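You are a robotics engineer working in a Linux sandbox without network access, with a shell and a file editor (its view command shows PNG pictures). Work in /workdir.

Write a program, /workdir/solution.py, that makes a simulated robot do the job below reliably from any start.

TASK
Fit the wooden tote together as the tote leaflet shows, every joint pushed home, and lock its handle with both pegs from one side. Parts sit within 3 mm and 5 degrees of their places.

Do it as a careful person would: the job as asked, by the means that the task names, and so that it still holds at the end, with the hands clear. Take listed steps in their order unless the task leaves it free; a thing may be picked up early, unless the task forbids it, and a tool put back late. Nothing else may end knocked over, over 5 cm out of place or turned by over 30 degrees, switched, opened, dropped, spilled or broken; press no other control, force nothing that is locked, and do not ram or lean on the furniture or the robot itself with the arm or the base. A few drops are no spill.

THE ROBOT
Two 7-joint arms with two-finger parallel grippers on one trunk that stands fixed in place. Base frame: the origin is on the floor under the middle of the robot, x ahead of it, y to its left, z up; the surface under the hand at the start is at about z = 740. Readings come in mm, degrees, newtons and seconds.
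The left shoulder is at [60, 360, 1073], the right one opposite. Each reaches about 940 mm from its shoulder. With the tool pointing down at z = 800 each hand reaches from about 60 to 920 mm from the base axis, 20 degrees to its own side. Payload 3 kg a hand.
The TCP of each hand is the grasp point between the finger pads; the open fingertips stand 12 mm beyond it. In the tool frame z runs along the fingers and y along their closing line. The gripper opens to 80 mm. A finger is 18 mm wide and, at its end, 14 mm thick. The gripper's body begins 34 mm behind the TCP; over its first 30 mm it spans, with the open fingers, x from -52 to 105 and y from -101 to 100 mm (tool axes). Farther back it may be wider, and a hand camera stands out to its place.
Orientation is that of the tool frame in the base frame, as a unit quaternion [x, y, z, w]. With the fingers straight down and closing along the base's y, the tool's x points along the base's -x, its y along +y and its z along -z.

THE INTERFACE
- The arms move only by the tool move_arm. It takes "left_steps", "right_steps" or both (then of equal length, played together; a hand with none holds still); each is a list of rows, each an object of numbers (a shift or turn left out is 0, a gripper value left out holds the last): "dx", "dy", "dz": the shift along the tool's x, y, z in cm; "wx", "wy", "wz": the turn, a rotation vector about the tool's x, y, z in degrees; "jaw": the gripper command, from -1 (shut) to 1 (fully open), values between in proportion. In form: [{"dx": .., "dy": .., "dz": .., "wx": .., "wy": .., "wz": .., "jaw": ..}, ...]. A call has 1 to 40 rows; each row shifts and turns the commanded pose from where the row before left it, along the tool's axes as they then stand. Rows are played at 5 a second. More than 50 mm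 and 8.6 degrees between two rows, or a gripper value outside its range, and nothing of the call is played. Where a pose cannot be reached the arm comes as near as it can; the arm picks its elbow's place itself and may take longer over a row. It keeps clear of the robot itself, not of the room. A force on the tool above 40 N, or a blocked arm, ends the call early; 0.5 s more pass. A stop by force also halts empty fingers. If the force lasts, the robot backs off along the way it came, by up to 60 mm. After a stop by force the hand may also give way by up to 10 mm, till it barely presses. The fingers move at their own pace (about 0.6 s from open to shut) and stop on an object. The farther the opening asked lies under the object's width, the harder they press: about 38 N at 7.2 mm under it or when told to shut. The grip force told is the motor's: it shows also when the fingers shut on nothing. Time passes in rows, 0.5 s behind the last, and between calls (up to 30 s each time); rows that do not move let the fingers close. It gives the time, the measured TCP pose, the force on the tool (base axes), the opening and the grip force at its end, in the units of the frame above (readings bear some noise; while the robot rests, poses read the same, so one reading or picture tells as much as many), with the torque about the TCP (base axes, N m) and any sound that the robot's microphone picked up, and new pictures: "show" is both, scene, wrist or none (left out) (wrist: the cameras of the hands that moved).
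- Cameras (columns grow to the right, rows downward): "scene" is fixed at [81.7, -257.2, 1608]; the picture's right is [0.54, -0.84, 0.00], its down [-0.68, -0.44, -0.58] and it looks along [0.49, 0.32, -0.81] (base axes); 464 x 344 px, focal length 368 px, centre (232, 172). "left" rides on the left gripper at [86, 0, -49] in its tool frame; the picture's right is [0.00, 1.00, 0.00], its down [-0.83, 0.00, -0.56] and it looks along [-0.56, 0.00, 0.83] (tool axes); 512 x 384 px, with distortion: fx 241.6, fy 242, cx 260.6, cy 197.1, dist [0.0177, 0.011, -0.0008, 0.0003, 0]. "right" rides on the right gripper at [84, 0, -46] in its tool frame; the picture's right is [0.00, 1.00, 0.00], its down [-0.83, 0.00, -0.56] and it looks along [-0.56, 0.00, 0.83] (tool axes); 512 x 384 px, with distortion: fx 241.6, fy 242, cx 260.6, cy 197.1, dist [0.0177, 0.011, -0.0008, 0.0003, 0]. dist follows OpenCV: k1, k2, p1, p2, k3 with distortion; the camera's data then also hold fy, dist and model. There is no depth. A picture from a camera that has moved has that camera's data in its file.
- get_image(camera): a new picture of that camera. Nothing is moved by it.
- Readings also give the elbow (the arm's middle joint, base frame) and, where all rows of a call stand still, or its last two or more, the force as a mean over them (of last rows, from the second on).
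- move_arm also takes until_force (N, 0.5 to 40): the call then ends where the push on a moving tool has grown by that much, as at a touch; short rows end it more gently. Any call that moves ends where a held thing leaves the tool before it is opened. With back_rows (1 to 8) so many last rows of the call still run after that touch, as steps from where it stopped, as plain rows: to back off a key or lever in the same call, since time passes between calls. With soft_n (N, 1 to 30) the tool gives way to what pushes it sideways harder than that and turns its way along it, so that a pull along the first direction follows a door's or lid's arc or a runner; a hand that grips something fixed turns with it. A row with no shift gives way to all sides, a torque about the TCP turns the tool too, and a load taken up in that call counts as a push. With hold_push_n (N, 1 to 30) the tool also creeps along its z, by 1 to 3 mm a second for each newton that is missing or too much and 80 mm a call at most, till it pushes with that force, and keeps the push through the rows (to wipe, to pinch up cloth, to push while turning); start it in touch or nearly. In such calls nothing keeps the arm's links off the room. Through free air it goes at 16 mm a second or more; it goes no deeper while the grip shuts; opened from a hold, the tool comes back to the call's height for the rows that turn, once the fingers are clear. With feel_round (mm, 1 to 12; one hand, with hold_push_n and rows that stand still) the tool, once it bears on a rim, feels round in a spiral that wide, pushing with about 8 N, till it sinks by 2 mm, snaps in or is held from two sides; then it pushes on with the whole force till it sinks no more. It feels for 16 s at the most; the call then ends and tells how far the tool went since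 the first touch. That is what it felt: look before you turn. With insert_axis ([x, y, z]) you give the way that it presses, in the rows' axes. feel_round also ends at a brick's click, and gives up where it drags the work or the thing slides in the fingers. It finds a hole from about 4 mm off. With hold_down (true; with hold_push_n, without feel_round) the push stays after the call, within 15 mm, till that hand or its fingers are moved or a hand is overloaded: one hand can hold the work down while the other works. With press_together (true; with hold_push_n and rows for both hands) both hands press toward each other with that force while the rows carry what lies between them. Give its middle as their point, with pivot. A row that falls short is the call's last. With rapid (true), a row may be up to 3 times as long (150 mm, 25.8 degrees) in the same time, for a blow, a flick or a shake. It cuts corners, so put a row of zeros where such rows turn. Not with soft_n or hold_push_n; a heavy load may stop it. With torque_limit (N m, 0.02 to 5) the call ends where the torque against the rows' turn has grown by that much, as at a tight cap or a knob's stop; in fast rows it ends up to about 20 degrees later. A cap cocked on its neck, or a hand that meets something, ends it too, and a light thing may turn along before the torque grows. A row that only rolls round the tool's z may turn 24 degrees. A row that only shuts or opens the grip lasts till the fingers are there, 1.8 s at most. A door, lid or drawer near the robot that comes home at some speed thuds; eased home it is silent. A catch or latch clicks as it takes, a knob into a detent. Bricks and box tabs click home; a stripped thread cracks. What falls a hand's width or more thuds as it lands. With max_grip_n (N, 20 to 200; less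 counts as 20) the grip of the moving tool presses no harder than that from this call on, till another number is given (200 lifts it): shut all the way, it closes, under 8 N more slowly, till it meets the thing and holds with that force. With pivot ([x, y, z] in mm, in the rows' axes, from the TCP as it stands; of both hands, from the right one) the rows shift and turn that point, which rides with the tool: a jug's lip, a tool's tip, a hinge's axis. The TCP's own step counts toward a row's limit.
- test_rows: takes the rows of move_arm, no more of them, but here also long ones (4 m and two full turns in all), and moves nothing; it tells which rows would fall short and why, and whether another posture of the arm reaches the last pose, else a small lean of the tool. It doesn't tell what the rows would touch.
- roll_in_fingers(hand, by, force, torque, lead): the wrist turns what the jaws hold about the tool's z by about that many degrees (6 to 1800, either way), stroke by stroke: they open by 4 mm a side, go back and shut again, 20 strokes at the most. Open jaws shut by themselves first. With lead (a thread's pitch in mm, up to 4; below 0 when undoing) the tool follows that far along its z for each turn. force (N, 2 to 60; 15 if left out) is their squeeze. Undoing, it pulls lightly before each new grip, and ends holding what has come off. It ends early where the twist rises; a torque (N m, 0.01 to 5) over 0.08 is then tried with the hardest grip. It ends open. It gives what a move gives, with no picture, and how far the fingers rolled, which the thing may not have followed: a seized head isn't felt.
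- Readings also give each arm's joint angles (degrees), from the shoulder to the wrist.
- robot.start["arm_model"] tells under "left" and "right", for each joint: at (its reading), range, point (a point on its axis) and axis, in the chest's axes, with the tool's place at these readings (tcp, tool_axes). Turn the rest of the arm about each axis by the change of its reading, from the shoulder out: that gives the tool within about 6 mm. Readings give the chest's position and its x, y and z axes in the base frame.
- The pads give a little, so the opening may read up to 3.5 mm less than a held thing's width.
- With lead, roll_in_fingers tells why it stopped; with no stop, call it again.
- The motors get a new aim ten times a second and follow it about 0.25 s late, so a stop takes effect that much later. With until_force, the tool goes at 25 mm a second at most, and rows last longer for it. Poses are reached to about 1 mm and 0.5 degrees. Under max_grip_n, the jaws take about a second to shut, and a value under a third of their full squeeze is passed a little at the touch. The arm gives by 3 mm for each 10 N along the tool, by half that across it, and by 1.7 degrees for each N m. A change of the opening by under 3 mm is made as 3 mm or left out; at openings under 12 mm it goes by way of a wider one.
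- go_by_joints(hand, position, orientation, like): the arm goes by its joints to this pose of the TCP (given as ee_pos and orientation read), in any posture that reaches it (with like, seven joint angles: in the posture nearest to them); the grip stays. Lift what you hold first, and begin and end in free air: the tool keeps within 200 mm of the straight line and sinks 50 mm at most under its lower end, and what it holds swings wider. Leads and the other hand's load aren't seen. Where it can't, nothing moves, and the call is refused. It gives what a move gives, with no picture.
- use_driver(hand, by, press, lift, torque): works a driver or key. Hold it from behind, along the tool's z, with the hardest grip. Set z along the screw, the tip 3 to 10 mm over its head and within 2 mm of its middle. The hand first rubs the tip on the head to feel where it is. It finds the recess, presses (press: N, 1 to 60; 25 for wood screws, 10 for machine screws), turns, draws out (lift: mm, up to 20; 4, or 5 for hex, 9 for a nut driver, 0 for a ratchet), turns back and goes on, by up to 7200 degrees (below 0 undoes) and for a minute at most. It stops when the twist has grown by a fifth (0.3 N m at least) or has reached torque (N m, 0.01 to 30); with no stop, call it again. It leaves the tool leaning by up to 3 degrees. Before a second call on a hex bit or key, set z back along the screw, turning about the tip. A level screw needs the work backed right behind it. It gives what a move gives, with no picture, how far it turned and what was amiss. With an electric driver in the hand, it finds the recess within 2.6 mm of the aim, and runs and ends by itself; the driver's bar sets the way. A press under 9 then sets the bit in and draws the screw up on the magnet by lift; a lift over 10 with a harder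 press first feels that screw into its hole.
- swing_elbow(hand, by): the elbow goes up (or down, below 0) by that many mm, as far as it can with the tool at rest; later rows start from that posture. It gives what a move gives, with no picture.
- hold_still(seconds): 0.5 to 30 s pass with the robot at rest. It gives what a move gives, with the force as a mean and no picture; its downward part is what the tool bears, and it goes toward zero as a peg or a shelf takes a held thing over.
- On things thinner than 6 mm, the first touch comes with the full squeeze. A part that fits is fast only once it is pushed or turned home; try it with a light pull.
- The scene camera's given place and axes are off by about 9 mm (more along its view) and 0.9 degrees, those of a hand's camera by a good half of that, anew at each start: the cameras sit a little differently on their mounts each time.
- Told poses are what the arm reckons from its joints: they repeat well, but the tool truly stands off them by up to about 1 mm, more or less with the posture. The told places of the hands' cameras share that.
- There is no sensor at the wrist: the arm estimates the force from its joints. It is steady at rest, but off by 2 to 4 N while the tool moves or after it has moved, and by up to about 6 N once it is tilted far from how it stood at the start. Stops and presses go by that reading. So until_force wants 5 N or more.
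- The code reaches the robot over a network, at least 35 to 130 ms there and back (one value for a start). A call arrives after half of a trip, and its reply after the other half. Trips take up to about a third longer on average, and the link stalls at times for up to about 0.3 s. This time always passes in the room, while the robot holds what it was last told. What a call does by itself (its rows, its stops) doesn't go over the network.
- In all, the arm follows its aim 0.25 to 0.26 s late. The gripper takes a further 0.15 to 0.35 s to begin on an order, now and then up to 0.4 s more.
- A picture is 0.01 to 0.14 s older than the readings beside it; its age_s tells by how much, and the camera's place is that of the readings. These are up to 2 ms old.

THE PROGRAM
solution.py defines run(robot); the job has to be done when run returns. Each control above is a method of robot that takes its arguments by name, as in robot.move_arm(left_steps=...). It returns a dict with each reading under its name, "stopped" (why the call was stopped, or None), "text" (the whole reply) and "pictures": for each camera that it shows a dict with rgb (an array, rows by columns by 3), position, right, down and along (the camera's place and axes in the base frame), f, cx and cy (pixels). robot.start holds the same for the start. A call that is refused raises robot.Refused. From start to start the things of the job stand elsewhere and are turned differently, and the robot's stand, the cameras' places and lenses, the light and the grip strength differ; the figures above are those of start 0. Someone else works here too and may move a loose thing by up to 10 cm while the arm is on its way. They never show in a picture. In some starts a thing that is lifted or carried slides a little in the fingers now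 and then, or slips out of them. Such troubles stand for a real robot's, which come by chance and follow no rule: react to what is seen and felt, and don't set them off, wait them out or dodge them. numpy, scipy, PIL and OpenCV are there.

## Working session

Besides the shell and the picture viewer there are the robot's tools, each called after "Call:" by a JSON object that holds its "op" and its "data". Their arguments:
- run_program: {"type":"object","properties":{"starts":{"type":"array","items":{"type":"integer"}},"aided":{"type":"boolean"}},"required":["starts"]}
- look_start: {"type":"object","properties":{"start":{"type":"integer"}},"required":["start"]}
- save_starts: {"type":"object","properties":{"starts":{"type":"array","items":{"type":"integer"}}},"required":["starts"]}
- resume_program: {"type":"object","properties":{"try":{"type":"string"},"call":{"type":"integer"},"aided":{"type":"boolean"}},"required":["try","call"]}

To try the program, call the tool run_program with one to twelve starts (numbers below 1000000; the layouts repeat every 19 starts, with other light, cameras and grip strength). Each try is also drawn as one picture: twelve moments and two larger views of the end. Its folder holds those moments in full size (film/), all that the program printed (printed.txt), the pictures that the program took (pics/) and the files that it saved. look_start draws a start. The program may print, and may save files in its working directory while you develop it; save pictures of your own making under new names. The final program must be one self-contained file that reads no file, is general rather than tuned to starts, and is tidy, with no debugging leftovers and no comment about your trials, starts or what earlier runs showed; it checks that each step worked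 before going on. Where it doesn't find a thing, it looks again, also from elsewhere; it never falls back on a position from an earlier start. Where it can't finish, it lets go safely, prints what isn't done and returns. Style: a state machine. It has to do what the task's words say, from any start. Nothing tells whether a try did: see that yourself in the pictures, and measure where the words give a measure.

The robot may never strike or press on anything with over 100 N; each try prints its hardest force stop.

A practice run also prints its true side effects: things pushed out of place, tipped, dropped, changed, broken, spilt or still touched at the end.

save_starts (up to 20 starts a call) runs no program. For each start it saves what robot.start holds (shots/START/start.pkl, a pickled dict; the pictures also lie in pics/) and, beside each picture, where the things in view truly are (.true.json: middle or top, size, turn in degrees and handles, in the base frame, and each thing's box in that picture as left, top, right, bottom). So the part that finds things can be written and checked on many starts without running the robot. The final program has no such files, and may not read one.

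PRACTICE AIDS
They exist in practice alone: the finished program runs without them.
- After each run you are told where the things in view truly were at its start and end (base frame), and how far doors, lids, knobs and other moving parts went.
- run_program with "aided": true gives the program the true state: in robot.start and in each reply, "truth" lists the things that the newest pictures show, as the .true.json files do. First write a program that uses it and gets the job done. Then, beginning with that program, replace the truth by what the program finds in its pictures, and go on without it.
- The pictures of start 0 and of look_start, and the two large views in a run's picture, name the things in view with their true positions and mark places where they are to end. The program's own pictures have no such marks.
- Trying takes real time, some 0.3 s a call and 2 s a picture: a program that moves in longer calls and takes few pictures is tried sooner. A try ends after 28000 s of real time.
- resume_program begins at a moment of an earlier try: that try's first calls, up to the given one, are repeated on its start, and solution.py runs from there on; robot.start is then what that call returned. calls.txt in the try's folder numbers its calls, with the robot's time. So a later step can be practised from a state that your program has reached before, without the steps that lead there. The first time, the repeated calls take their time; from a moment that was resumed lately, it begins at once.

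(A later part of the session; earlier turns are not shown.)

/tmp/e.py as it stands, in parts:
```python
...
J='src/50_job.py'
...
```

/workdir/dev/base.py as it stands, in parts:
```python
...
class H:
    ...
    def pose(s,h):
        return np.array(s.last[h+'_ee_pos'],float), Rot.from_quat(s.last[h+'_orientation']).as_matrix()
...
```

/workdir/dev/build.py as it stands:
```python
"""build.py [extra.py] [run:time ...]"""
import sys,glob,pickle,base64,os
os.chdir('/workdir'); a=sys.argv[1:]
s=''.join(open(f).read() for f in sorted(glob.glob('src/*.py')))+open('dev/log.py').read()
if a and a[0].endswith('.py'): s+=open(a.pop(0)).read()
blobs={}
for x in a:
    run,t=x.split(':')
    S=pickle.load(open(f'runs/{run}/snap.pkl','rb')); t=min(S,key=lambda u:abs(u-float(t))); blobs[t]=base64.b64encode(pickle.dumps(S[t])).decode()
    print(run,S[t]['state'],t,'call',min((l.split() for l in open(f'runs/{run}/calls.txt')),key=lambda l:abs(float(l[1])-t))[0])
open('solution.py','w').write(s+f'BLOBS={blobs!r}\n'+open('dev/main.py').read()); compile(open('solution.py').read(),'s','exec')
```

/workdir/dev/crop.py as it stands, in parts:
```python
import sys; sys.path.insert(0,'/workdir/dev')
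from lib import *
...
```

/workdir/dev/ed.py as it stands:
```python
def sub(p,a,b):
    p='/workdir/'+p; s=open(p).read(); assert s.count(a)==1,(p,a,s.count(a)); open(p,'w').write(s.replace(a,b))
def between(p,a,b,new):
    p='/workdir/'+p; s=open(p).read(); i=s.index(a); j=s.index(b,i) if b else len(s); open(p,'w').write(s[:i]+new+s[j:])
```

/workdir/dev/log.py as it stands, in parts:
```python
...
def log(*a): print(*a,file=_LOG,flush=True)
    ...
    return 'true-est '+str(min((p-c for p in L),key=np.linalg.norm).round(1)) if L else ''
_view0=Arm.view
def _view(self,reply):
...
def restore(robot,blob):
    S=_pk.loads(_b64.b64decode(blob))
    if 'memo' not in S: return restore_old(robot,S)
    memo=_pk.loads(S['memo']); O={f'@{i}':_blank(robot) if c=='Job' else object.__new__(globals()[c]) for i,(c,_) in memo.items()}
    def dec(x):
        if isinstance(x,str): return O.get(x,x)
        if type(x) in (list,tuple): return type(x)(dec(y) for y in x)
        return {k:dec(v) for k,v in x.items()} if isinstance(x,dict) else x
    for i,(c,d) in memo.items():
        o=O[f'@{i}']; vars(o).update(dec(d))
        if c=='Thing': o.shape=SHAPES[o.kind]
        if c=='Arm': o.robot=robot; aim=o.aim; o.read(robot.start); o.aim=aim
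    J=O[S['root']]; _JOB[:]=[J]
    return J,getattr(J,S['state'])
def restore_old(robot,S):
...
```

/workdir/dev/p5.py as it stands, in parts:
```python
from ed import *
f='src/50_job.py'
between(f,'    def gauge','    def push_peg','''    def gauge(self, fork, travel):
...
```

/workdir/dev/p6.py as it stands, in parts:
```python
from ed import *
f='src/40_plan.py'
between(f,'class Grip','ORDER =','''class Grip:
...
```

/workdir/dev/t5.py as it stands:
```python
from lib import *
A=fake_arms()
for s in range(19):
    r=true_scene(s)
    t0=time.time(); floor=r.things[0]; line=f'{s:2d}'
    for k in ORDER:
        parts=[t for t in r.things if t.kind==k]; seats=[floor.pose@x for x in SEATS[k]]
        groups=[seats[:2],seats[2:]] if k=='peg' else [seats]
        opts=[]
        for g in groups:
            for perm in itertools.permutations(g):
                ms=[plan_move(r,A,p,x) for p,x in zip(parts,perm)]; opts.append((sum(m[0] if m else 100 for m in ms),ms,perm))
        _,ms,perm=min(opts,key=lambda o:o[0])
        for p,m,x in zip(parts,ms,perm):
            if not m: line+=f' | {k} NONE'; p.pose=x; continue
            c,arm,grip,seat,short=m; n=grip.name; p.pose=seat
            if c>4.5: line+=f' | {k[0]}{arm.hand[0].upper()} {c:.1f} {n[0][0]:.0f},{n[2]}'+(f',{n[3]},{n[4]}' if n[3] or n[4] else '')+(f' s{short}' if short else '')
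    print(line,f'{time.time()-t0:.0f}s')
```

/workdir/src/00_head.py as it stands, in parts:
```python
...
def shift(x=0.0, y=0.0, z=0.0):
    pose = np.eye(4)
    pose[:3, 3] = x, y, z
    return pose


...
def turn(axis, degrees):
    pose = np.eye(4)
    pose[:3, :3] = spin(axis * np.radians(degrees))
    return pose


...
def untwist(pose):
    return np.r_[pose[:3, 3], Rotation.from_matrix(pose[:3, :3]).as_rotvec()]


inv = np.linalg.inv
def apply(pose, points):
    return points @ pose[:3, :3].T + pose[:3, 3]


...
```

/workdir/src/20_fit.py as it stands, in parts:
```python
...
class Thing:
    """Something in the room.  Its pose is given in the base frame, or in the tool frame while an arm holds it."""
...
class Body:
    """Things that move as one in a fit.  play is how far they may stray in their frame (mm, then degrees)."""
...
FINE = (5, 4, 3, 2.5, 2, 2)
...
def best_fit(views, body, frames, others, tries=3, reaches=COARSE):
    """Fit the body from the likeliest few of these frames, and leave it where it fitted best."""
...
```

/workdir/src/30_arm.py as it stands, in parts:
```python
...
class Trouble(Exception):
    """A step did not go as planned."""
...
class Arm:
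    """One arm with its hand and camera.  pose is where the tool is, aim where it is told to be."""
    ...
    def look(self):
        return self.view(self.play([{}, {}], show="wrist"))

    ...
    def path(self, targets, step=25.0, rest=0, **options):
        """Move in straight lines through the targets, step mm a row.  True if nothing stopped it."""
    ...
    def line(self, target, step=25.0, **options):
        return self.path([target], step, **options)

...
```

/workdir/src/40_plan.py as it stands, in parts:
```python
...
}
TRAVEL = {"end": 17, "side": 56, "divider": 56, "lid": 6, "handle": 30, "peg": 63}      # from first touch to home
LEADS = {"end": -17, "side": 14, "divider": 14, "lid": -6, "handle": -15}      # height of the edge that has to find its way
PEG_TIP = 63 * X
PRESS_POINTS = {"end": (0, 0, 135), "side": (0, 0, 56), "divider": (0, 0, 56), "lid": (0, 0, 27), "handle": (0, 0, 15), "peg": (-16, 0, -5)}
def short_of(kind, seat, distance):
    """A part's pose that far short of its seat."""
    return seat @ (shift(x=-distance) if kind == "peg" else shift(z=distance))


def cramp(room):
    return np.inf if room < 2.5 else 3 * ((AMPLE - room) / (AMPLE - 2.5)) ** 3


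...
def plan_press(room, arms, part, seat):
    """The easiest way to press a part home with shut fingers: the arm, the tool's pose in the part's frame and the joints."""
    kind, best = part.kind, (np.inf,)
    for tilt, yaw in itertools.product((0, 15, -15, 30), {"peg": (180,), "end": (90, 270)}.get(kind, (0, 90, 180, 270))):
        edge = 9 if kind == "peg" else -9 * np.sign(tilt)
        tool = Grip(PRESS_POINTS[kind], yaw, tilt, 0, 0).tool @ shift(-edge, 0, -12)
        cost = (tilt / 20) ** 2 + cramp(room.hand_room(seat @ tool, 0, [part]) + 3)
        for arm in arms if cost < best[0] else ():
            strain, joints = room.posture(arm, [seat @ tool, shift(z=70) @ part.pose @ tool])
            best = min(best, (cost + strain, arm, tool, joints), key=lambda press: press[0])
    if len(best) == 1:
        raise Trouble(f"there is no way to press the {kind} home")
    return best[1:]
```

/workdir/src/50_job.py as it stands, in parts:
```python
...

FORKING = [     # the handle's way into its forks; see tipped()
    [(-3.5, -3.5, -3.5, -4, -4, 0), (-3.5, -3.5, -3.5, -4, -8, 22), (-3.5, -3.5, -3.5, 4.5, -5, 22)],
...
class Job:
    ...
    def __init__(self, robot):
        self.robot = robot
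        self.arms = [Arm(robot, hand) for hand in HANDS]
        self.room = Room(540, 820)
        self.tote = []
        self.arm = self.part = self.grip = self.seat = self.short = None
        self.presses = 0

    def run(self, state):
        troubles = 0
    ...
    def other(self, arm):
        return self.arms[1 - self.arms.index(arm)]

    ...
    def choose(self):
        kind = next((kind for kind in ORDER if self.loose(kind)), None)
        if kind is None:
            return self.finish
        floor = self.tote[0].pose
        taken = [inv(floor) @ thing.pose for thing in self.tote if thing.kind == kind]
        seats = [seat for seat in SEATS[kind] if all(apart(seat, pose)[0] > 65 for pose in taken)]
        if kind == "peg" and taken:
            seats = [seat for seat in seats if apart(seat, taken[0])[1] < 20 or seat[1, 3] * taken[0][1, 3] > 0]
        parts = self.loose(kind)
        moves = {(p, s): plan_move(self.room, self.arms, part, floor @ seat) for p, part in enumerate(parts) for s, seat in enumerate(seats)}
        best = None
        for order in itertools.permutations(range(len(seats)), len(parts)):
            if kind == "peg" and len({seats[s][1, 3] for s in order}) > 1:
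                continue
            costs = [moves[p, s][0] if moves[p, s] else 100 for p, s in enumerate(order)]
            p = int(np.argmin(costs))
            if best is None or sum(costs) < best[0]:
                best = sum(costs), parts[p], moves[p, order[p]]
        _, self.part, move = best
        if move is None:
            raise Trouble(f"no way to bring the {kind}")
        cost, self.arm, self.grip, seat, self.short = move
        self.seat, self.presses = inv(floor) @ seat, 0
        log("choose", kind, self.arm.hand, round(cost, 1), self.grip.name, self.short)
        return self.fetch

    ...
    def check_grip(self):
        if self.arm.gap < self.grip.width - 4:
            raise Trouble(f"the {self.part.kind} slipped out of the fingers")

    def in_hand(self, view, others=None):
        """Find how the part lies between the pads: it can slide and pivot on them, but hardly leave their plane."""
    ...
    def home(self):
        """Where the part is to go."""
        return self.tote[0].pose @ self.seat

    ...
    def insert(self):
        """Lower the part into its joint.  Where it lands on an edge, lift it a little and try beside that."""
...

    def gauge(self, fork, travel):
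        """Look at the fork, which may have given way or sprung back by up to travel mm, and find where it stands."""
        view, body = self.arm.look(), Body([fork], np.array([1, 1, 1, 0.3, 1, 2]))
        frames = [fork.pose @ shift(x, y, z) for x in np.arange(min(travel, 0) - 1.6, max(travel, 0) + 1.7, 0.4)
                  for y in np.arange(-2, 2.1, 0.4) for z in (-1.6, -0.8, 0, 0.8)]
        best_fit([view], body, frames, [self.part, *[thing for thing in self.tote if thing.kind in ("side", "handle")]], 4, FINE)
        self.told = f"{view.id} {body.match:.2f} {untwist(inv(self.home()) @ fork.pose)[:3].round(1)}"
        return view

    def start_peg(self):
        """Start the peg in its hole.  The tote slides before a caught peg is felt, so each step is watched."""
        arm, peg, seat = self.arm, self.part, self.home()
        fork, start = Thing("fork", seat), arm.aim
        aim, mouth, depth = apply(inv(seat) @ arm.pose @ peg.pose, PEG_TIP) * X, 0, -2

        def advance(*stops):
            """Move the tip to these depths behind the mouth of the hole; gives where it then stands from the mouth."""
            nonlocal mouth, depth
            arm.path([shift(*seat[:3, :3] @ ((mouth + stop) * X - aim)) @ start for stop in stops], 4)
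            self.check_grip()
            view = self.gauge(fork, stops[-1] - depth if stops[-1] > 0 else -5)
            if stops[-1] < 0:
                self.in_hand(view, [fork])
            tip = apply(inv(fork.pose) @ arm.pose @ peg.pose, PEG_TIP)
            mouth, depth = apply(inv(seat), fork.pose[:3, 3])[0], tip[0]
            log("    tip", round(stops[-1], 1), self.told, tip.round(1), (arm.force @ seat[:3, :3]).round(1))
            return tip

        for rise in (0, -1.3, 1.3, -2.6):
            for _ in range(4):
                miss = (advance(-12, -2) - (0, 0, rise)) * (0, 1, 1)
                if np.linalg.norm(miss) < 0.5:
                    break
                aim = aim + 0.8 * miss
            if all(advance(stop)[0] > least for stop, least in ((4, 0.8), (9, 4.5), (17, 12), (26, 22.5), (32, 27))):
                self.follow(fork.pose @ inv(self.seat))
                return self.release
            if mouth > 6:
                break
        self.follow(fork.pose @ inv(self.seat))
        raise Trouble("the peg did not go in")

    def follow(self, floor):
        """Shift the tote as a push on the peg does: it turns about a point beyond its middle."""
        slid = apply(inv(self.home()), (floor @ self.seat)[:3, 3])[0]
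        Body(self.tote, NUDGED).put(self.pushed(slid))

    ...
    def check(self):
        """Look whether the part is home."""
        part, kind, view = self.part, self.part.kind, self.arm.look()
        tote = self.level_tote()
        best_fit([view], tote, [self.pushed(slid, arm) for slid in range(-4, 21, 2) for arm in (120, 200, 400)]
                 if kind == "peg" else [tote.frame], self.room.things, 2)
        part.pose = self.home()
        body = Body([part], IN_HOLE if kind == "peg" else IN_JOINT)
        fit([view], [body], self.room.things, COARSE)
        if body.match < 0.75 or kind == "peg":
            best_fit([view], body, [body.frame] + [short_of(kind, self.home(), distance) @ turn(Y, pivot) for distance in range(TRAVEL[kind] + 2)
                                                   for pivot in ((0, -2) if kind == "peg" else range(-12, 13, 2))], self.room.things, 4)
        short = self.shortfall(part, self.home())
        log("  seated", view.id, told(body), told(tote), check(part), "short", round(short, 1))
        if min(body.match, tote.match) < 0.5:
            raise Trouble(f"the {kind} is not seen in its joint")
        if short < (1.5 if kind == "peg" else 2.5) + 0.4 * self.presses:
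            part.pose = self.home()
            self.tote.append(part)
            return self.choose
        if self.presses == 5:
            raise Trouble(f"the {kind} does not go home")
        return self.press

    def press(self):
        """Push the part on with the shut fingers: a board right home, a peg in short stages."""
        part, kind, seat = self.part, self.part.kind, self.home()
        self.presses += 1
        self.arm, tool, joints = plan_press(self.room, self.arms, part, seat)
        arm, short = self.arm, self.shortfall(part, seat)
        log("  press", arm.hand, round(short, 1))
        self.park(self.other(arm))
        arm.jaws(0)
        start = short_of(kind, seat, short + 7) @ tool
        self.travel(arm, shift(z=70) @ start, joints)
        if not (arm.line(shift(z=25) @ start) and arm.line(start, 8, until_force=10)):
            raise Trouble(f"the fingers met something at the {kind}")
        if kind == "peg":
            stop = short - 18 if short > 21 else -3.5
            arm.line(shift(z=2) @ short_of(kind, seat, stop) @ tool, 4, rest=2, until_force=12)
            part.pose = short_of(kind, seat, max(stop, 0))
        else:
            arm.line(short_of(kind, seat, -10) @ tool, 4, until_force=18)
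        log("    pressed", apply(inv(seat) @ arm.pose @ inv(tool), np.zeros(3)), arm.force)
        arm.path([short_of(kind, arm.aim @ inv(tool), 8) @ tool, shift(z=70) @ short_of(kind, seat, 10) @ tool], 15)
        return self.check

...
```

```bash
cd /workdir; cat runs/038_start25/log.txt | cut -c1-170; cd dev; python top.py 0 1 2 3 4 5 6 7 8 9 10 11 12 13 14 15 16 17 18; python - <<'E'
import cv2
im=cv2.imread('/workdir/tmp/m.png'); print(im.shape)
E
```

```text
== start_peg t=443.9 real=1
  in hand 0 m 0.85/79 [-0.3  0.3  0.1 -0.  -2.4  0.3] 16.8
    tip -2 0 1.00 [ 1.4 -1.2  0.5] [-3.6  1.4 -0.6] [-0.6 -0.5  0.3]
  in hand 1 m 0.76/79 [-1.1  0.3  0.7 -0.  -1.9  0.2] 16.8
    tip -2 1 0.61 [ 1.  -1.3  0.6] [-2.3 -0.1 -0.8] [-0.   0.9 -0.1]
  in hand 2 m 0.83/79 [-0.6  0.3  0.4 -0.  -2.2  0.2] 16.8
    tip -2 2 1.00 [ 0.9 -1.3  0.8] [-2.   0.1 -0.1] [0.  0.9 0.5]
    tip 4 3 1.00 [ 4.2 -0.7  1.4] [-1.   0.1  0. ] [-3.2 -0.   0.2]
  in hand 4 m 0.81/79 [-1.   0.3  0.5 -0.  -2.6  0.3] 16.8
    tip -2 4 1.00 [ 3.  -1.1  0.6] [-2.   0.9 -0.4] [ 0.1  0.5 -0.5]
  in hand 5 m 0.85/79 [-0.2  0.3  0.1 -0.  -2.5  0.2] 16.8
    tip -2 5 0.69 [ 3.  -1.   0.7] [-2.2 -0.1 -0.5] [-0.1  0.4 -0.7]
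  in hand 6 m 0.84/79 [-0.3  0.3  0.1 -0.  -2.7  0.2] 16.8
    tip -2 6 0.96 [ 1.6 -1.   0.8] [-1.4 -0.1 -1.2] [ 0.2 -0.3 -0.6]
    tip 4 7 0.92 [ 1.8 -1.   0.6] [ 3.1  0.4 -1.5] [-1.   0.4 -0.5]
    tip 9 8 0.91 [ 3.1 -1.   0.8] [ 6.5 -0.3 -1.6] [-0.5  0.4  1.3]
    tip 17 9 0.85 [ 2.7 -0.9  0.6] [16.8 -0.  -1.4] [ 0.5 -0.2  0.4]
    tip 26 10 0.86 [ 5.3 -0.3  1.2] [21.6 -0.6 -1.5] [-3.1 -0.1  0.3]
  in hand 11 m 0.81/79 [-1.5  0.3  1.1 -0.  -1.9  0.1] 16.8
    tip -2 11 0.83 [ 2.7 -0.5  0.3] [-1.5 -0.3  0. ] [-1.1 -0.7 -0.3]
  in hand 12 m 0.84/79 [-0.3  0.3  0.1 -0.  -3.   0.1] 16.8
    tip -2 12 1.00 [ 4.2 -0.3  0.4] [-3.8  0.2  0.2] [ 0.3 -0.3 -0.3]
  in hand 13 m 0.86/79 [-0.3  0.3  0.1 -0.  -3.2  0.1] 16.8
    tip -2 13 0.82 [ 3.7 -0.4  0.2] [-2.1  0.4  1.1] [-1.6  0.6 -0.3]
    tip 4 14 0.91 [ 7.5 -0.2  1.2] [-1.7  0.1  0.7] [-3.2  1.   0.4]
Trouble: the peg did not go in
== recover t=482.7 real=51
== bring t=485.1 real=53
== align t=487.9 real=56
  in hand 15 m 0.90/79 [-0.2  0.3  0.6 -0.  -1.2  0.1] 16.8
  tote m 0.64/246 [-0.6  2.  -0.3  0.7 -0.2 -0.7] true-est [-0.5 -1.2  0.3]
  in hand 16 m 0.85/79 [-0.2  0.2  0.1 -0.  -3.   0.1] 16.8
  tote m 0.59/443 [-0.5  2.2 -0.3  0.9 -0.3 -0.9] true-est [-0.8 -1.3  0.3]
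Trouble: the tote is not where it was
== recover t=492.2 real=61
== bring t=494.5 real=63
== align t=497.2 real=65
  in hand 17 m 0.87/79 [-0.2  0.3 -0.1 -0.  -3.2  0.1] 16.8
  tote m 0.90/252 [ 0.1 -0.4 -0.1  0.2 -0.3 -0.3] true-est [-0.4 -1.   0.1]
  in hand 18 m 0.88/79 [-0.2  0.3  0.  -0.  -3.3  0.1] 16.8
  tote m 0.90/453 [ 0.  -0.4  0.   0.2 -0.3 -0.3] true-est [-0.4 -1.  -0. ]
  askew [-0.13 -0.84 -0.05  0.33  0.31 -0.02]
  in hand 19 m 0.82/79 [-0.2  0.3  0.  -0.  -3.2  0.1] 16.8
  tote m 0.90/653 [ 0.  -0.4 -0.1  0.2 -0.3 -0.3] true-est [-0.4 -1.   0.1]
  askew [-0.24  0.22  0.01 -0.22 -0.22 -0.01]
== start_peg t=505.7 real=74
  in hand 20 m 0.86/79 [-0.2  0.3  0.1 -0.  -2.9  0.1] 16.8
    tip -2 20 0.95 [ 0.1 -0.   0.1] [-2.5  0.9  0.4] [-0.6 -0.5  0. ]
  in hand 21 m 0.88/79 [-0.3  0.2  0.1 -0.  -3.   0.1] 16.8
    tip -2 21 1.00 [-0.1 -0.   0.3] [-2.4 -0.7  0.5] [-0.7  0.1 -0.1]
  in hand 22 m 0.86/79 [-0.2  0.3  0.1 -0.  -3.   0. ] 16.8
    tip -2 22 0.94 [-0.2 -0.  -0. ] [-2.5  0.5 -0.2] [-0.5 -0.2  0.4]
  in hand 23 m 0.85/79 [-0.2  0.3  0.1 -0.  -3.1  0. ] 16.8
    tip -2 23 0.72 [-0.  -0.5 -1.8] [-3.5  0.3  1.1] [-0.1  0.8  0.1]
    tip 4 24 0.97 [0.2 0.1 0. ] [ 3.   0.  -1.7] [ 0.6  0.3 -1.2]
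    tip 9 25 0.99 [0.3 0.2 0.2] [ 8.4 -0.3 -1.8] [-0.5 -0.   0.5]
    tip 17 26 0.79 [-0.2  0.4  0.3] [16.7 -0.6 -2. ] [-0.4 -0.7 -0.1]
    tip 26 27 0.76 [3.1 0.2 0.7] [20.4 -0.5 -1.7] [-2.7 -0.   2.3]
  in hand 28 m 0.87/79 [-0.2  0.2  0.1 -0.  -3.3  0. ] 16.8
    tip -2 28 0.57 [ 3.7 -0.1 -1.5] [-4.5 -0.  -0.6] [-0.8 -0.2  0.1]
  in hand 29 m 0.91/79 [-0.2  0.2  0.1 -0.  -3.2  0. ] 16.8
    tip -2 29 0.97 [ 3.8 -1.3 -2.2] [-3.9  1.2 -0.1] [-0.2 -0.2  1. ]
  in hand 30 m 0.89/79 [-0.2  0.2  0.1 -0.  -3.2  0. ] 16.8
    tip -2 30 0.97 [ 3.7 -0.7 -1.4] [-3.6 -0.  -2.4] [-0.2  1.   0.6]
  in hand 31 m 0.86/79 [-0.2  0.2  0.2 -0.  -3.   0. ] 16.8
    tip -2 31 0.66 [ 3.2 -0.8 -2. ] [-2.6  0.1  0.2] [-0.5  0.3 -0.7]
    tip 4 32 0.72 [ 3.8  1.2 -2.2] [ 0.9 -1.9  0. ] [-3.  -1.1  1.4]
    tip 9 33 0.67 [ 4.  -0.1 -2.1] [ 7.2 -1.1 -0.6] [ 0.   0.2 -0.1]
    tip 17 34 0.74 [ 4.4 -0.8 -1.1] [14.9 -0.3 -1.3] [-2.2  0.4  3.1]
    tip 26 35 0.80 [11.7 -1.4  0.4] [16.1 -0.7 -3. ] [-4.1  0.1  1.4]
Trouble: the peg did not go in
== recover t=545.8 real=130
== bring t=548.8 real=133
== align t=551.8 real=136
  in hand 36 m 0.80/81 [ 0.2  0.2  0.3  0.  -0.9 -0. ] 16.8
  tote m 0.85/240 [-1.2  0.5 -0.4  0.2 -0.1 -0.8] true-est [-0.4 -0.8  0.4]
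  in hand 37 m 0.81/79 [-0.4  0.2  0.7  0.  -0.5 -0.1] 16.8
  tote m 0.89/433 [-1.1  0.5 -0.6  0.2 -0.2 -0.9] true-est [-0.4 -0.7  0.6]
  askew [ 0.35  0.29 -0.64  0.25 -0.72  0.18]
  in hand 38 m 0.82/79 [-0.3  0.2  0.7  0.  -0.4 -0.1] 16.8
  tote m 0.80/630 [-1.   0.4 -0.6  0.1 -0.2 -0.8] true-est [-0.3 -0.6  0.6]
  askew [-0.12 -0.09 -0.08 -0.16  0.04 -0.19]
== start_peg t=558.5 real=145
  in hand 39 m 0.83/79 [-0.4  0.3  0.7  0.  -0.6 -0.1] 16.8
    tip -2 39 1.00 [0.9 0.1 0.5] [-3.3 -0.4 -1.1] [-0.4  0.2  0.2]
  in hand 40 m 0.76/79 [-1.   0.3  1.2  0.   0.  -0.1] 16.8
    tip -2 40 0.79 [0.2 0.2 0.6] [-1.8 -0.1  0.4] [-1.  -0.3  0.4]
    tip 4 41 1.00 [3.4 0.1 1.8] [-0.7  0.   0.2] [-3.6 -0.4  0.3]
  in hand 42 m 0.80/79 [-1.3  0.2  1.3 -0.   0.1 -0.1] 16.8
    tip -2 42 1.00 [2.  0.1 0.5] [-1.7 -0.   0.2] [-0.2 -0.3 -0.9]
  in hand 43 m 0.85/79 [-0.4  0.3  0.7  0.  -0.6 -0.1] 16.8
    tip -2 43 0.65 [ 2.1 -0.1  0.7] [-2.3 -0.1 -1. ] [-1.2  0.6 -0.7]
    tip 4 44 0.89 [ 1.4 -0.1  0.8] [ 4.6  0.3 -1.1] [-0.7  0.2 -0.2]
    tip 9 45 0.88 [ 2.3 -0.3  0.8] [ 7.5 -0.2 -1.3] [-1.4  0.3 -0.8]
    tip 17 46 0.82 [ 2.3 -0.3  0.7] [16.2  0.2 -0.9] [-0.6 -0.2 -1.1]
    tip 26 47 0.94 [ 2.9 -0.5  0.4] [25.5 -0.4 -1.1] [-0.5  0.5 -0.1]
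    tip 32 48 0.85 [ 2.4 -0.3  0.3] [32.2  0.  -0.7] [-1.9  0.   0.5]
== release t=582.3 real=177
== check t=585.9 real=180
  seated 49 m 0.83/47 [-30.8   1.3  -0.2   0.   -2.   -0.4] m 0.83/405 [-0.1  0.4 -0.3  0.4 -0.1 -0.2] true-est [-0.8 -0.7 -1.3] short 30.8
== press t=586.8 real=181
  press right 30.8
    pressed [-13.     0.57   2.72] [0.1 0.6 1.5]
== check t=603.2 real=191
  seated 50 m 0.75/34 [-15.2   0.4  -0.    0.    0.   -0.2] m 0.87/480 [ 0.1  0.3  0.2  0.3 -0.2 -0.1] true-est [-3.5 -2.9  0.1] short 15.2
== press t=604.2 real=193
  press left 15.2
    pressed [ 1.83 -0.08  2.77] [2.9 2.  1. ]
== check t=620.0 real=203
  seated 51 m 0.65/23 [-4.5 -0.  -0.1  0.  -2.  -0.1] m 0.81/451 [-0.3 -0.4 -0.3  0.3 -0.1  0.2] true-est [-4.6 -3.8 -1.2] short 4.6
== press t=621.0 real=204
  press right 4.6
    pressed [2.94 0.61 2.29] [3.2 1.  1.5]
== check t=636.3 real=214
  seated 52 m 0.62/13 [-1.  -0.  -0.  -0.   0.  -0.5] m 0.88/472 [-0.7 -1.2  0.7  0.2 -0.   0.6] true-est [-1.7 -2.2 -1.6] short 0.9
== choose t=637.2 real=215
choose peg right 1.9 ((-12.0, 0, 0), 180, 0, 0, 0) 0
== fetch t=637.2 real=215
  see peg 53 m 1.00/90 [ 0.9  1.7  0.7  0.   0.  -0.8] true-est [ 0.8  0.8 -1.1]
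  see peg 54 m 0.88/178 [-0.  -0.2 -0.   0.   0.1  0. ] true-est [ 0.8  1.  -1.1]
  gap 16.8 [0.  0.3 0.4]
  in hand 55 m 0.76/77 [-0.4  0.5  1.   0.   0.3 -0.5] 16.8
== bring t=656.0 real=231
== align t=662.8 real=238
  in hand 56 m 0.88/77 [-0.4  0.6  0.3 -0.  -0.7 -0.6] 16.8
  tote m 0.88/262 [ 0.6  0.1 -0.1 -0.  -0.4  0. ] true-est [-0.6 -0.6  0.1]
  in hand 57 m 0.87/77 [-0.5  0.6  0.3  0.  -0.6 -0.5] 16.8
  tote m 0.82/499 [ 0.6 -0.   0.4 -0.  -0.4 -0.1] true-est [-0.5 -0.6 -0.4]
  askew [ 0.08  0.27 -0.8   0.14 -0.11 -0.27]
  in hand 58 m 0.93/77 [-1.   0.6  0.6  0.  -0.3 -0.5] 16.8
  tote m 0.79/746 [ 0.5 -0.1  0.6 -0.  -0.4 -0.1] true-est [-0.3 -0.5 -0.6]
  askew [ 0.44 -0.33 -0.2  -0.22 -0.29  0.03]
== start_peg t=671.3 real=248
  in hand 59 m 0.80/77 [-1.2  0.6  0.6  0.  -0.5 -0.5] 16.8
    tip -2 59 0.80 [ 1.5  0.9 -1.9] [-3.3 -0.6  1.3] [-1.2 -0.   2.6]
  in hand 60 m 0.76/78 [-1.8  0.5  1.1  0.   0.  -0.4] 16.8
    tip -2 60 0.97 [ 1.5  0.9 -1.5] [-2.5 -0.7 -0.2] [-1.7 -0.5  1.4]
  in hand 61 m 0.78/79 [-2.6  0.4  1.6 -0.   0.3 -0.3] 16.8
    tip -2 61 0.97 [ 0.5  0.7 -2.1] [-2.6  0.3  0.2] [-1.5  2.1  1.1]
    tip 4 62 1.00 [ 2.1  0.6 -1.5] [1.3 0.4 0.3] [ 1.2 -0.7  1.3]
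    tip 9 63 1.00 [ 1.4  0.8 -1.5] [ 8.3  0.4 -0. ] [-0.5  0.2  0.6]
    tip 17 64 0.94 [ 1.6  0.7 -1.3] [15.2  0.2 -0.1] [-0.7  2.1  2.1]
    tip 26 65 0.89 [ 1.3  1.2 -2.2] [25.   0.1  0.2] [-1.1 -0.1  0.8]
    tip 32 66 0.71 [ 0.3  0.7 -2.2] [31.6  0.4  0.9] [0.5 0.3 1.1]
== release t=689.7 real=272
== check t=693.1 real=274
  seated 67 m 0.80/42 [-26.8   1.   -0.   -0.    0.1  -0.5] m 0.82/460 [ 0.2 -0.4  0.4  0.2 -0.2  0.1] true-est [ 2.8  1.2 -1.8] short 26.8
== press t=694.1 real=275
  press left 26.8
    pressed [-8.2  -0.75  3.02] [-0.2  0.5  0.1]
== check t=710.5 real=285
  seated 68 m 0.77/25 [-4.8  0.   0.   0.  -2.  -0.1] m 0.76/433 [-0.8  0.   0.4  0.5  0.   0.1] true-est [ 2.1  0.3 -2.2] short 4.8
== press t=711.5 real=286
  press right 4.8
    pressed [2.1  0.83 2.12] [2.  0.1 2.5]
== check t=727.6 real=296
  seated 69 m 0.85/13 [-1. -0. -0.  0. -2.  0.] m 0.82/496 [ 0.6 -0.4  0.7  0.2 -0.2 -0.4] true-est [-1.7 -1.8 -2.8] short 1.0
== choose t=728.5 real=297
== finish t=728.5 real=297
END 732.8
(1995, 1449, 3)
```

View /workdir/tmp/m.png

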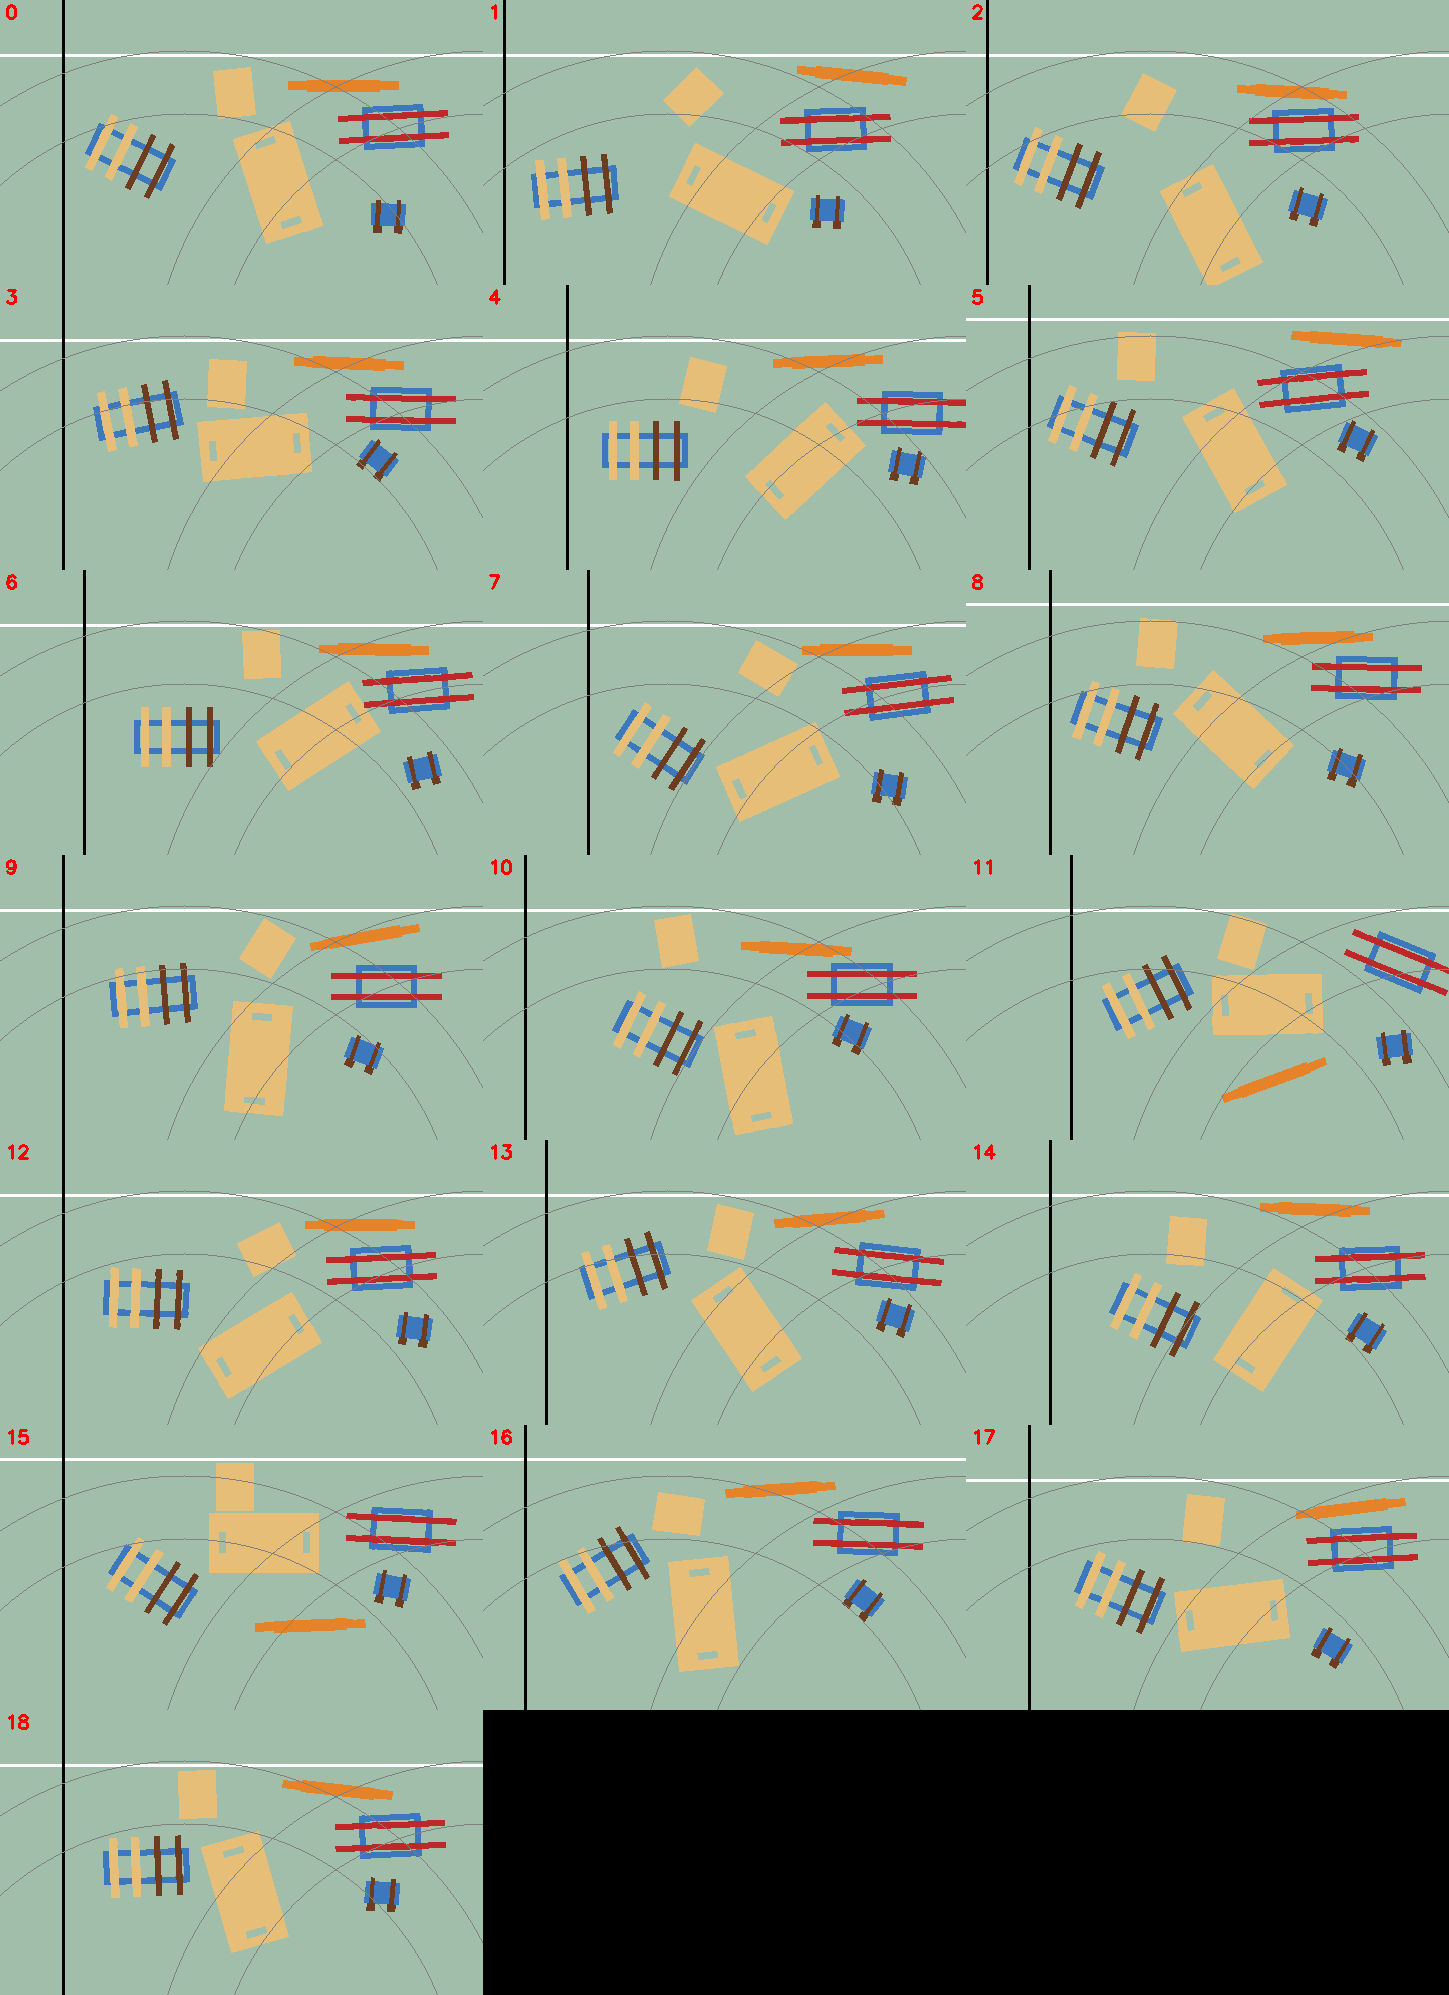

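```bash
cd /workdir; cp -r src tmp/src_bak3; cat > tmp/ed1.py <<'E'
import sys; sys.path.insert(0,'/workdir/dev')
from ed import *
sub('src/40_plan.py','"peg": 63}','"peg": 64}')
sub('src/40_plan.py','PEG_TIP = 63 * X','PEG_TIP = 64 * X')
sub('src/40_plan.py','''def cramp(room):''','''def hanging(seat, distance):
    """A peg's pose that far short of its seat, its head hanging by the play in the hole."""
    depth = max(TRAVEL["peg"] - distance, 12)
    return seat @ shift(depth / 2) @ turn(Y, -np.degrees(1.2 / depth)) @ shift(-depth / 2 - distance)


def cramp(room):''')
sub('src/40_plan.py','''the tool's pose in the part's frame and the joints."""''','''the tool's pose in the part's frame and the joints.

    The first of the arms is preferred.
    """''')
sub('src/40_plan.py','(cost + strain, arm, tool, joints)','(cost + strain + 4 * arms.index(arm), arm, tool, joints)')
between('src/50_job.py','    def gauge(self','    def follow(self','''    def gauge(self, fork, travel):
        """Look at the fork, which may have given way or sprung back by up to travel mm, and find where it stands."""
        view, body, seat = self.arm.look(), Body([fork], np.array([1, 1, 0.4, 0.3, 1, 2])), self.home()
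        upright = seat @ shift(*apply(inv(seat), fork.pose[:3, 3])[:2])
        frames = [upright @ shift(x, y) for x in np.arange(min(travel, 0) - 2, max(travel, 0) + 2.1, 0.4) for y in np.arange(-2, 2.1, 0.4)]
        best_fit([view], body, frames, [self.part, *[thing for thing in self.tote if thing.kind in ("side", "handle")]], 4, FINE)
        self.told = f"{view.id} {body.match:.2f} {untwist(inv(self.home()) @ fork.pose)[:3].round(1)}"
        return view

    def start_peg(self):
        """Start the peg in its hole.  The tote slides before a caught peg is felt, so each step is watched."""
        arm, peg, seat = self.arm, self.part, self.home()
        fork, start = Thing("fork", seat), arm.aim
        aim, mouth, depth = apply(inv(seat) @ arm.pose @ peg.pose, PEG_TIP) * X, np.zeros(3), -3

        def advance(*stops):
            """Move the tip to these depths behind the mouth of the hole; gives where it then stands from the mouth."""
            nonlocal mouth, depth
            arm.path([shift(*seat[:3, :3] @ ((mouth[0] + stop) * X - aim)) @ start for stop in stops], 4)
            self.check_grip()
            view = self.gauge(fork, stops[-1] - depth if stops[-1] > 0 else -5)
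            if stops[-1] < 0:
                self.in_hand(view, [fork])
            mouth = apply(inv(seat), fork.pose[:3, 3]) * (1, 1, 0)
            tip = apply(inv(seat) @ arm.pose @ peg.pose, PEG_TIP) - mouth
            depth = tip[0]
            log("    tip", round(stops[-1], 1), self.told, tip.round(1), (arm.force @ seat[:3, :3]).round(1), true_peg(self))
            return tip

        while self.probes < len(PROBES) and mouth[0] < 7:
            for _ in range(4):
                miss = (advance(-12, -3) - PROBES[self.probes]) * (0, 1, 1)
                if np.linalg.norm(miss) < 0.4:
                    break
                aim = aim + 0.8 * miss
            self.probes += 1
            if all(advance(stop)[0] > least for stop, least in ((4, 1), (9, 5), (17, 13))):
                if advance(25)[0] > 23:
                    advance(32)
                self.follow(fork.pose @ inv(self.seat))
                return self.release
        advance(-12)
        self.follow(fork.pose @ inv(self.seat))
        if self.probes == len(PROBES):
            raise Trouble("the peg did not go in")
        return self.align

''')
sub('src/50_job.py','''FORKING = [ ''','''PROBES = [(0, y, z) for y in (0, 0.7, -0.7) for z in (-0.6, -1.6, 0.4, -2.6, 1.4)]       # where a peg's tip is aimed in turn
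FORKING = [ ''')
sub('src/50_job.py','''        self.presses = 0

''','''        self.presses = self.probes = 0

''')
sub('src/50_job.py','self.seat, self.presses = inv(floor) @ seat, 0','self.seat, self.presses, self.probes = inv(floor) @ seat, 0, 0')
sub('src/50_job.py','''            best_fit([view], body, [body.frame] + [short_of(kind, self.home(), distance) @ turn(Y, pivot) for distance in range(TRAVEL[kind] + 2)
                                                   for pivot in ((0, -2) if kind == "peg" else range(-12, 13, 2))], self.room.things, 4)''',
'''            frames = [hanging(self.home(), distance) if kind == "peg" else self.home() @ shift(z=distance) @ turn(Y, pivot)
                      for distance in range(TRAVEL[kind] + 2) for pivot in ([0] if kind == "peg" else range(-12, 13, 2))]
            best_fit([view], body, frames, self.room.things, 4)''')
sub('src/50_job.py','"short", round(short, 1))','"short", round(short, 1), true_peg(self))')
sub('src/50_job.py','plan_press(self.room, self.arms, part, seat)','plan_press(self.room, [self.arm, self.other(self.arm)], part, seat)')
sub('src/50_job.py','''        start = short_of(kind, seat, short + 7) @ tool
''','''        sag = part.pose[2, 3] - seat[2, 3] if kind == "peg" else 0
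        start = shift(z=sag) @ short_of(kind, seat, short + 7) @ tool
''')
sub('src/50_job.py','''            stop = short - 18 if short > 21 else -3.5
            arm.line(shift(z=2) @ short_of(kind, seat, stop) @ tool, 4, rest=2, until_force=12)''','''            stop = short - 18 if short > 21 else -5
            arm.line(short_of(kind, seat, stop) @ tool, 4, rest=2, until_force=12)''')
sub('src/50_job.py','''        sag = part.pose[2, 3] - seat[2, 3] if kind == "peg" else 0
''','''        sag = apply(hanging(seat, short), -16 * X)[2] - seat[2, 3] if kind == "peg" else 0
''')
sub('dev/log.py','_view0=Arm.view','''def true_peg(J):
    if J.part.kind!='peg': return ''
    S=J.home(); g=lambda n:sorted((apply(inv(S),np.array(x['centre'],float)) for x in _TRUE.get('now',[]) if x['name']==n),key=lambda p:abs(p[1]))
    P,E=g('locking peg'),g('tote end')
    return f'TRUE short {E[0][0]-6-P[0][0]:.0f} end {(E[0]-(30,0,-61)).round(1)}' if P and E else ''
_view0=Arm.view''')
sub('dev/log.py',"    J=O[S['root']]; _JOB[:]=[J]\n","    J=O[S['root']]; _JOB[:]=[J]\n")
E
python tmp/ed1.py && python dev/build.py && cd dev && python t5.py
```

```text
 0 | dL 6.7 30,40 s14 | dL 6.8 30,40 s14 4s
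 1 | dL 7.2 62,10 s23 | dL 7.2 62,10 s23 | hR 7.2 -70,0,14,10 | peg NONE 5s
 2 | dL 7.2 62,10 s23 | dL 7.2 62,10 s23 4s
 3 | dL 7.0 62,10 s23 | dL 7.0 62,10 s23 5s
 4 | dL 7.0 30,40 s14 | dL 7.1 62,10 s23 | hL 8.1 -70,0,-14,-10 4s
 5 | dL 6.8 30,40 s14 | dL 6.8 30,40 s14 | hR 6.0 -35,0,14,10 4s
 6 | dL 7.1 30,40 s14 | dL 6.9 30,40 s14 4s
 7 | dL 7.1 62,10 s23 | dL 7.0 30,40 s14 4s
 8 | dL 6.9 30,40 s14 | dL 9.2 -30,40 s14 7s
 9 | dL 7.0 30,40 s14 | dL 6.9 30,40 s14 4s
10 | dL 7.0 30,40 s14 | dL 9.4 -36,35 s23 4s
11 | dL 6.9 36,35 s23 | dL 7.0 62,10 s23 4s
12 | dL 7.0 30,40 s14 | dL 6.9 30,40 s14 | hL 4.9 70,0,-18,0 4s
13 | dL 7.0 62,10 s23 | dL 7.0 62,10 s23 5s
14 | dL 7.1 62,10 s23 | dL 7.2 62,10 s23 | handle NONE | pL 5.3 -14,15,0,10 5s
15 | side NONE | dL 7.1 62,10 s23 | dL 7.1 62,10 s23 | lid NONE 9s
16 | dL 7.1 36,35 s23 | dL 7.1 62,10 s23 6s
17 | dL 6.6 30,40 s14 | dL 7.0 62,15 s23 | peg NONE 5s
18 | dL 7.0 30,40 s14 | dL 7.0 30,40 s14 4s
```

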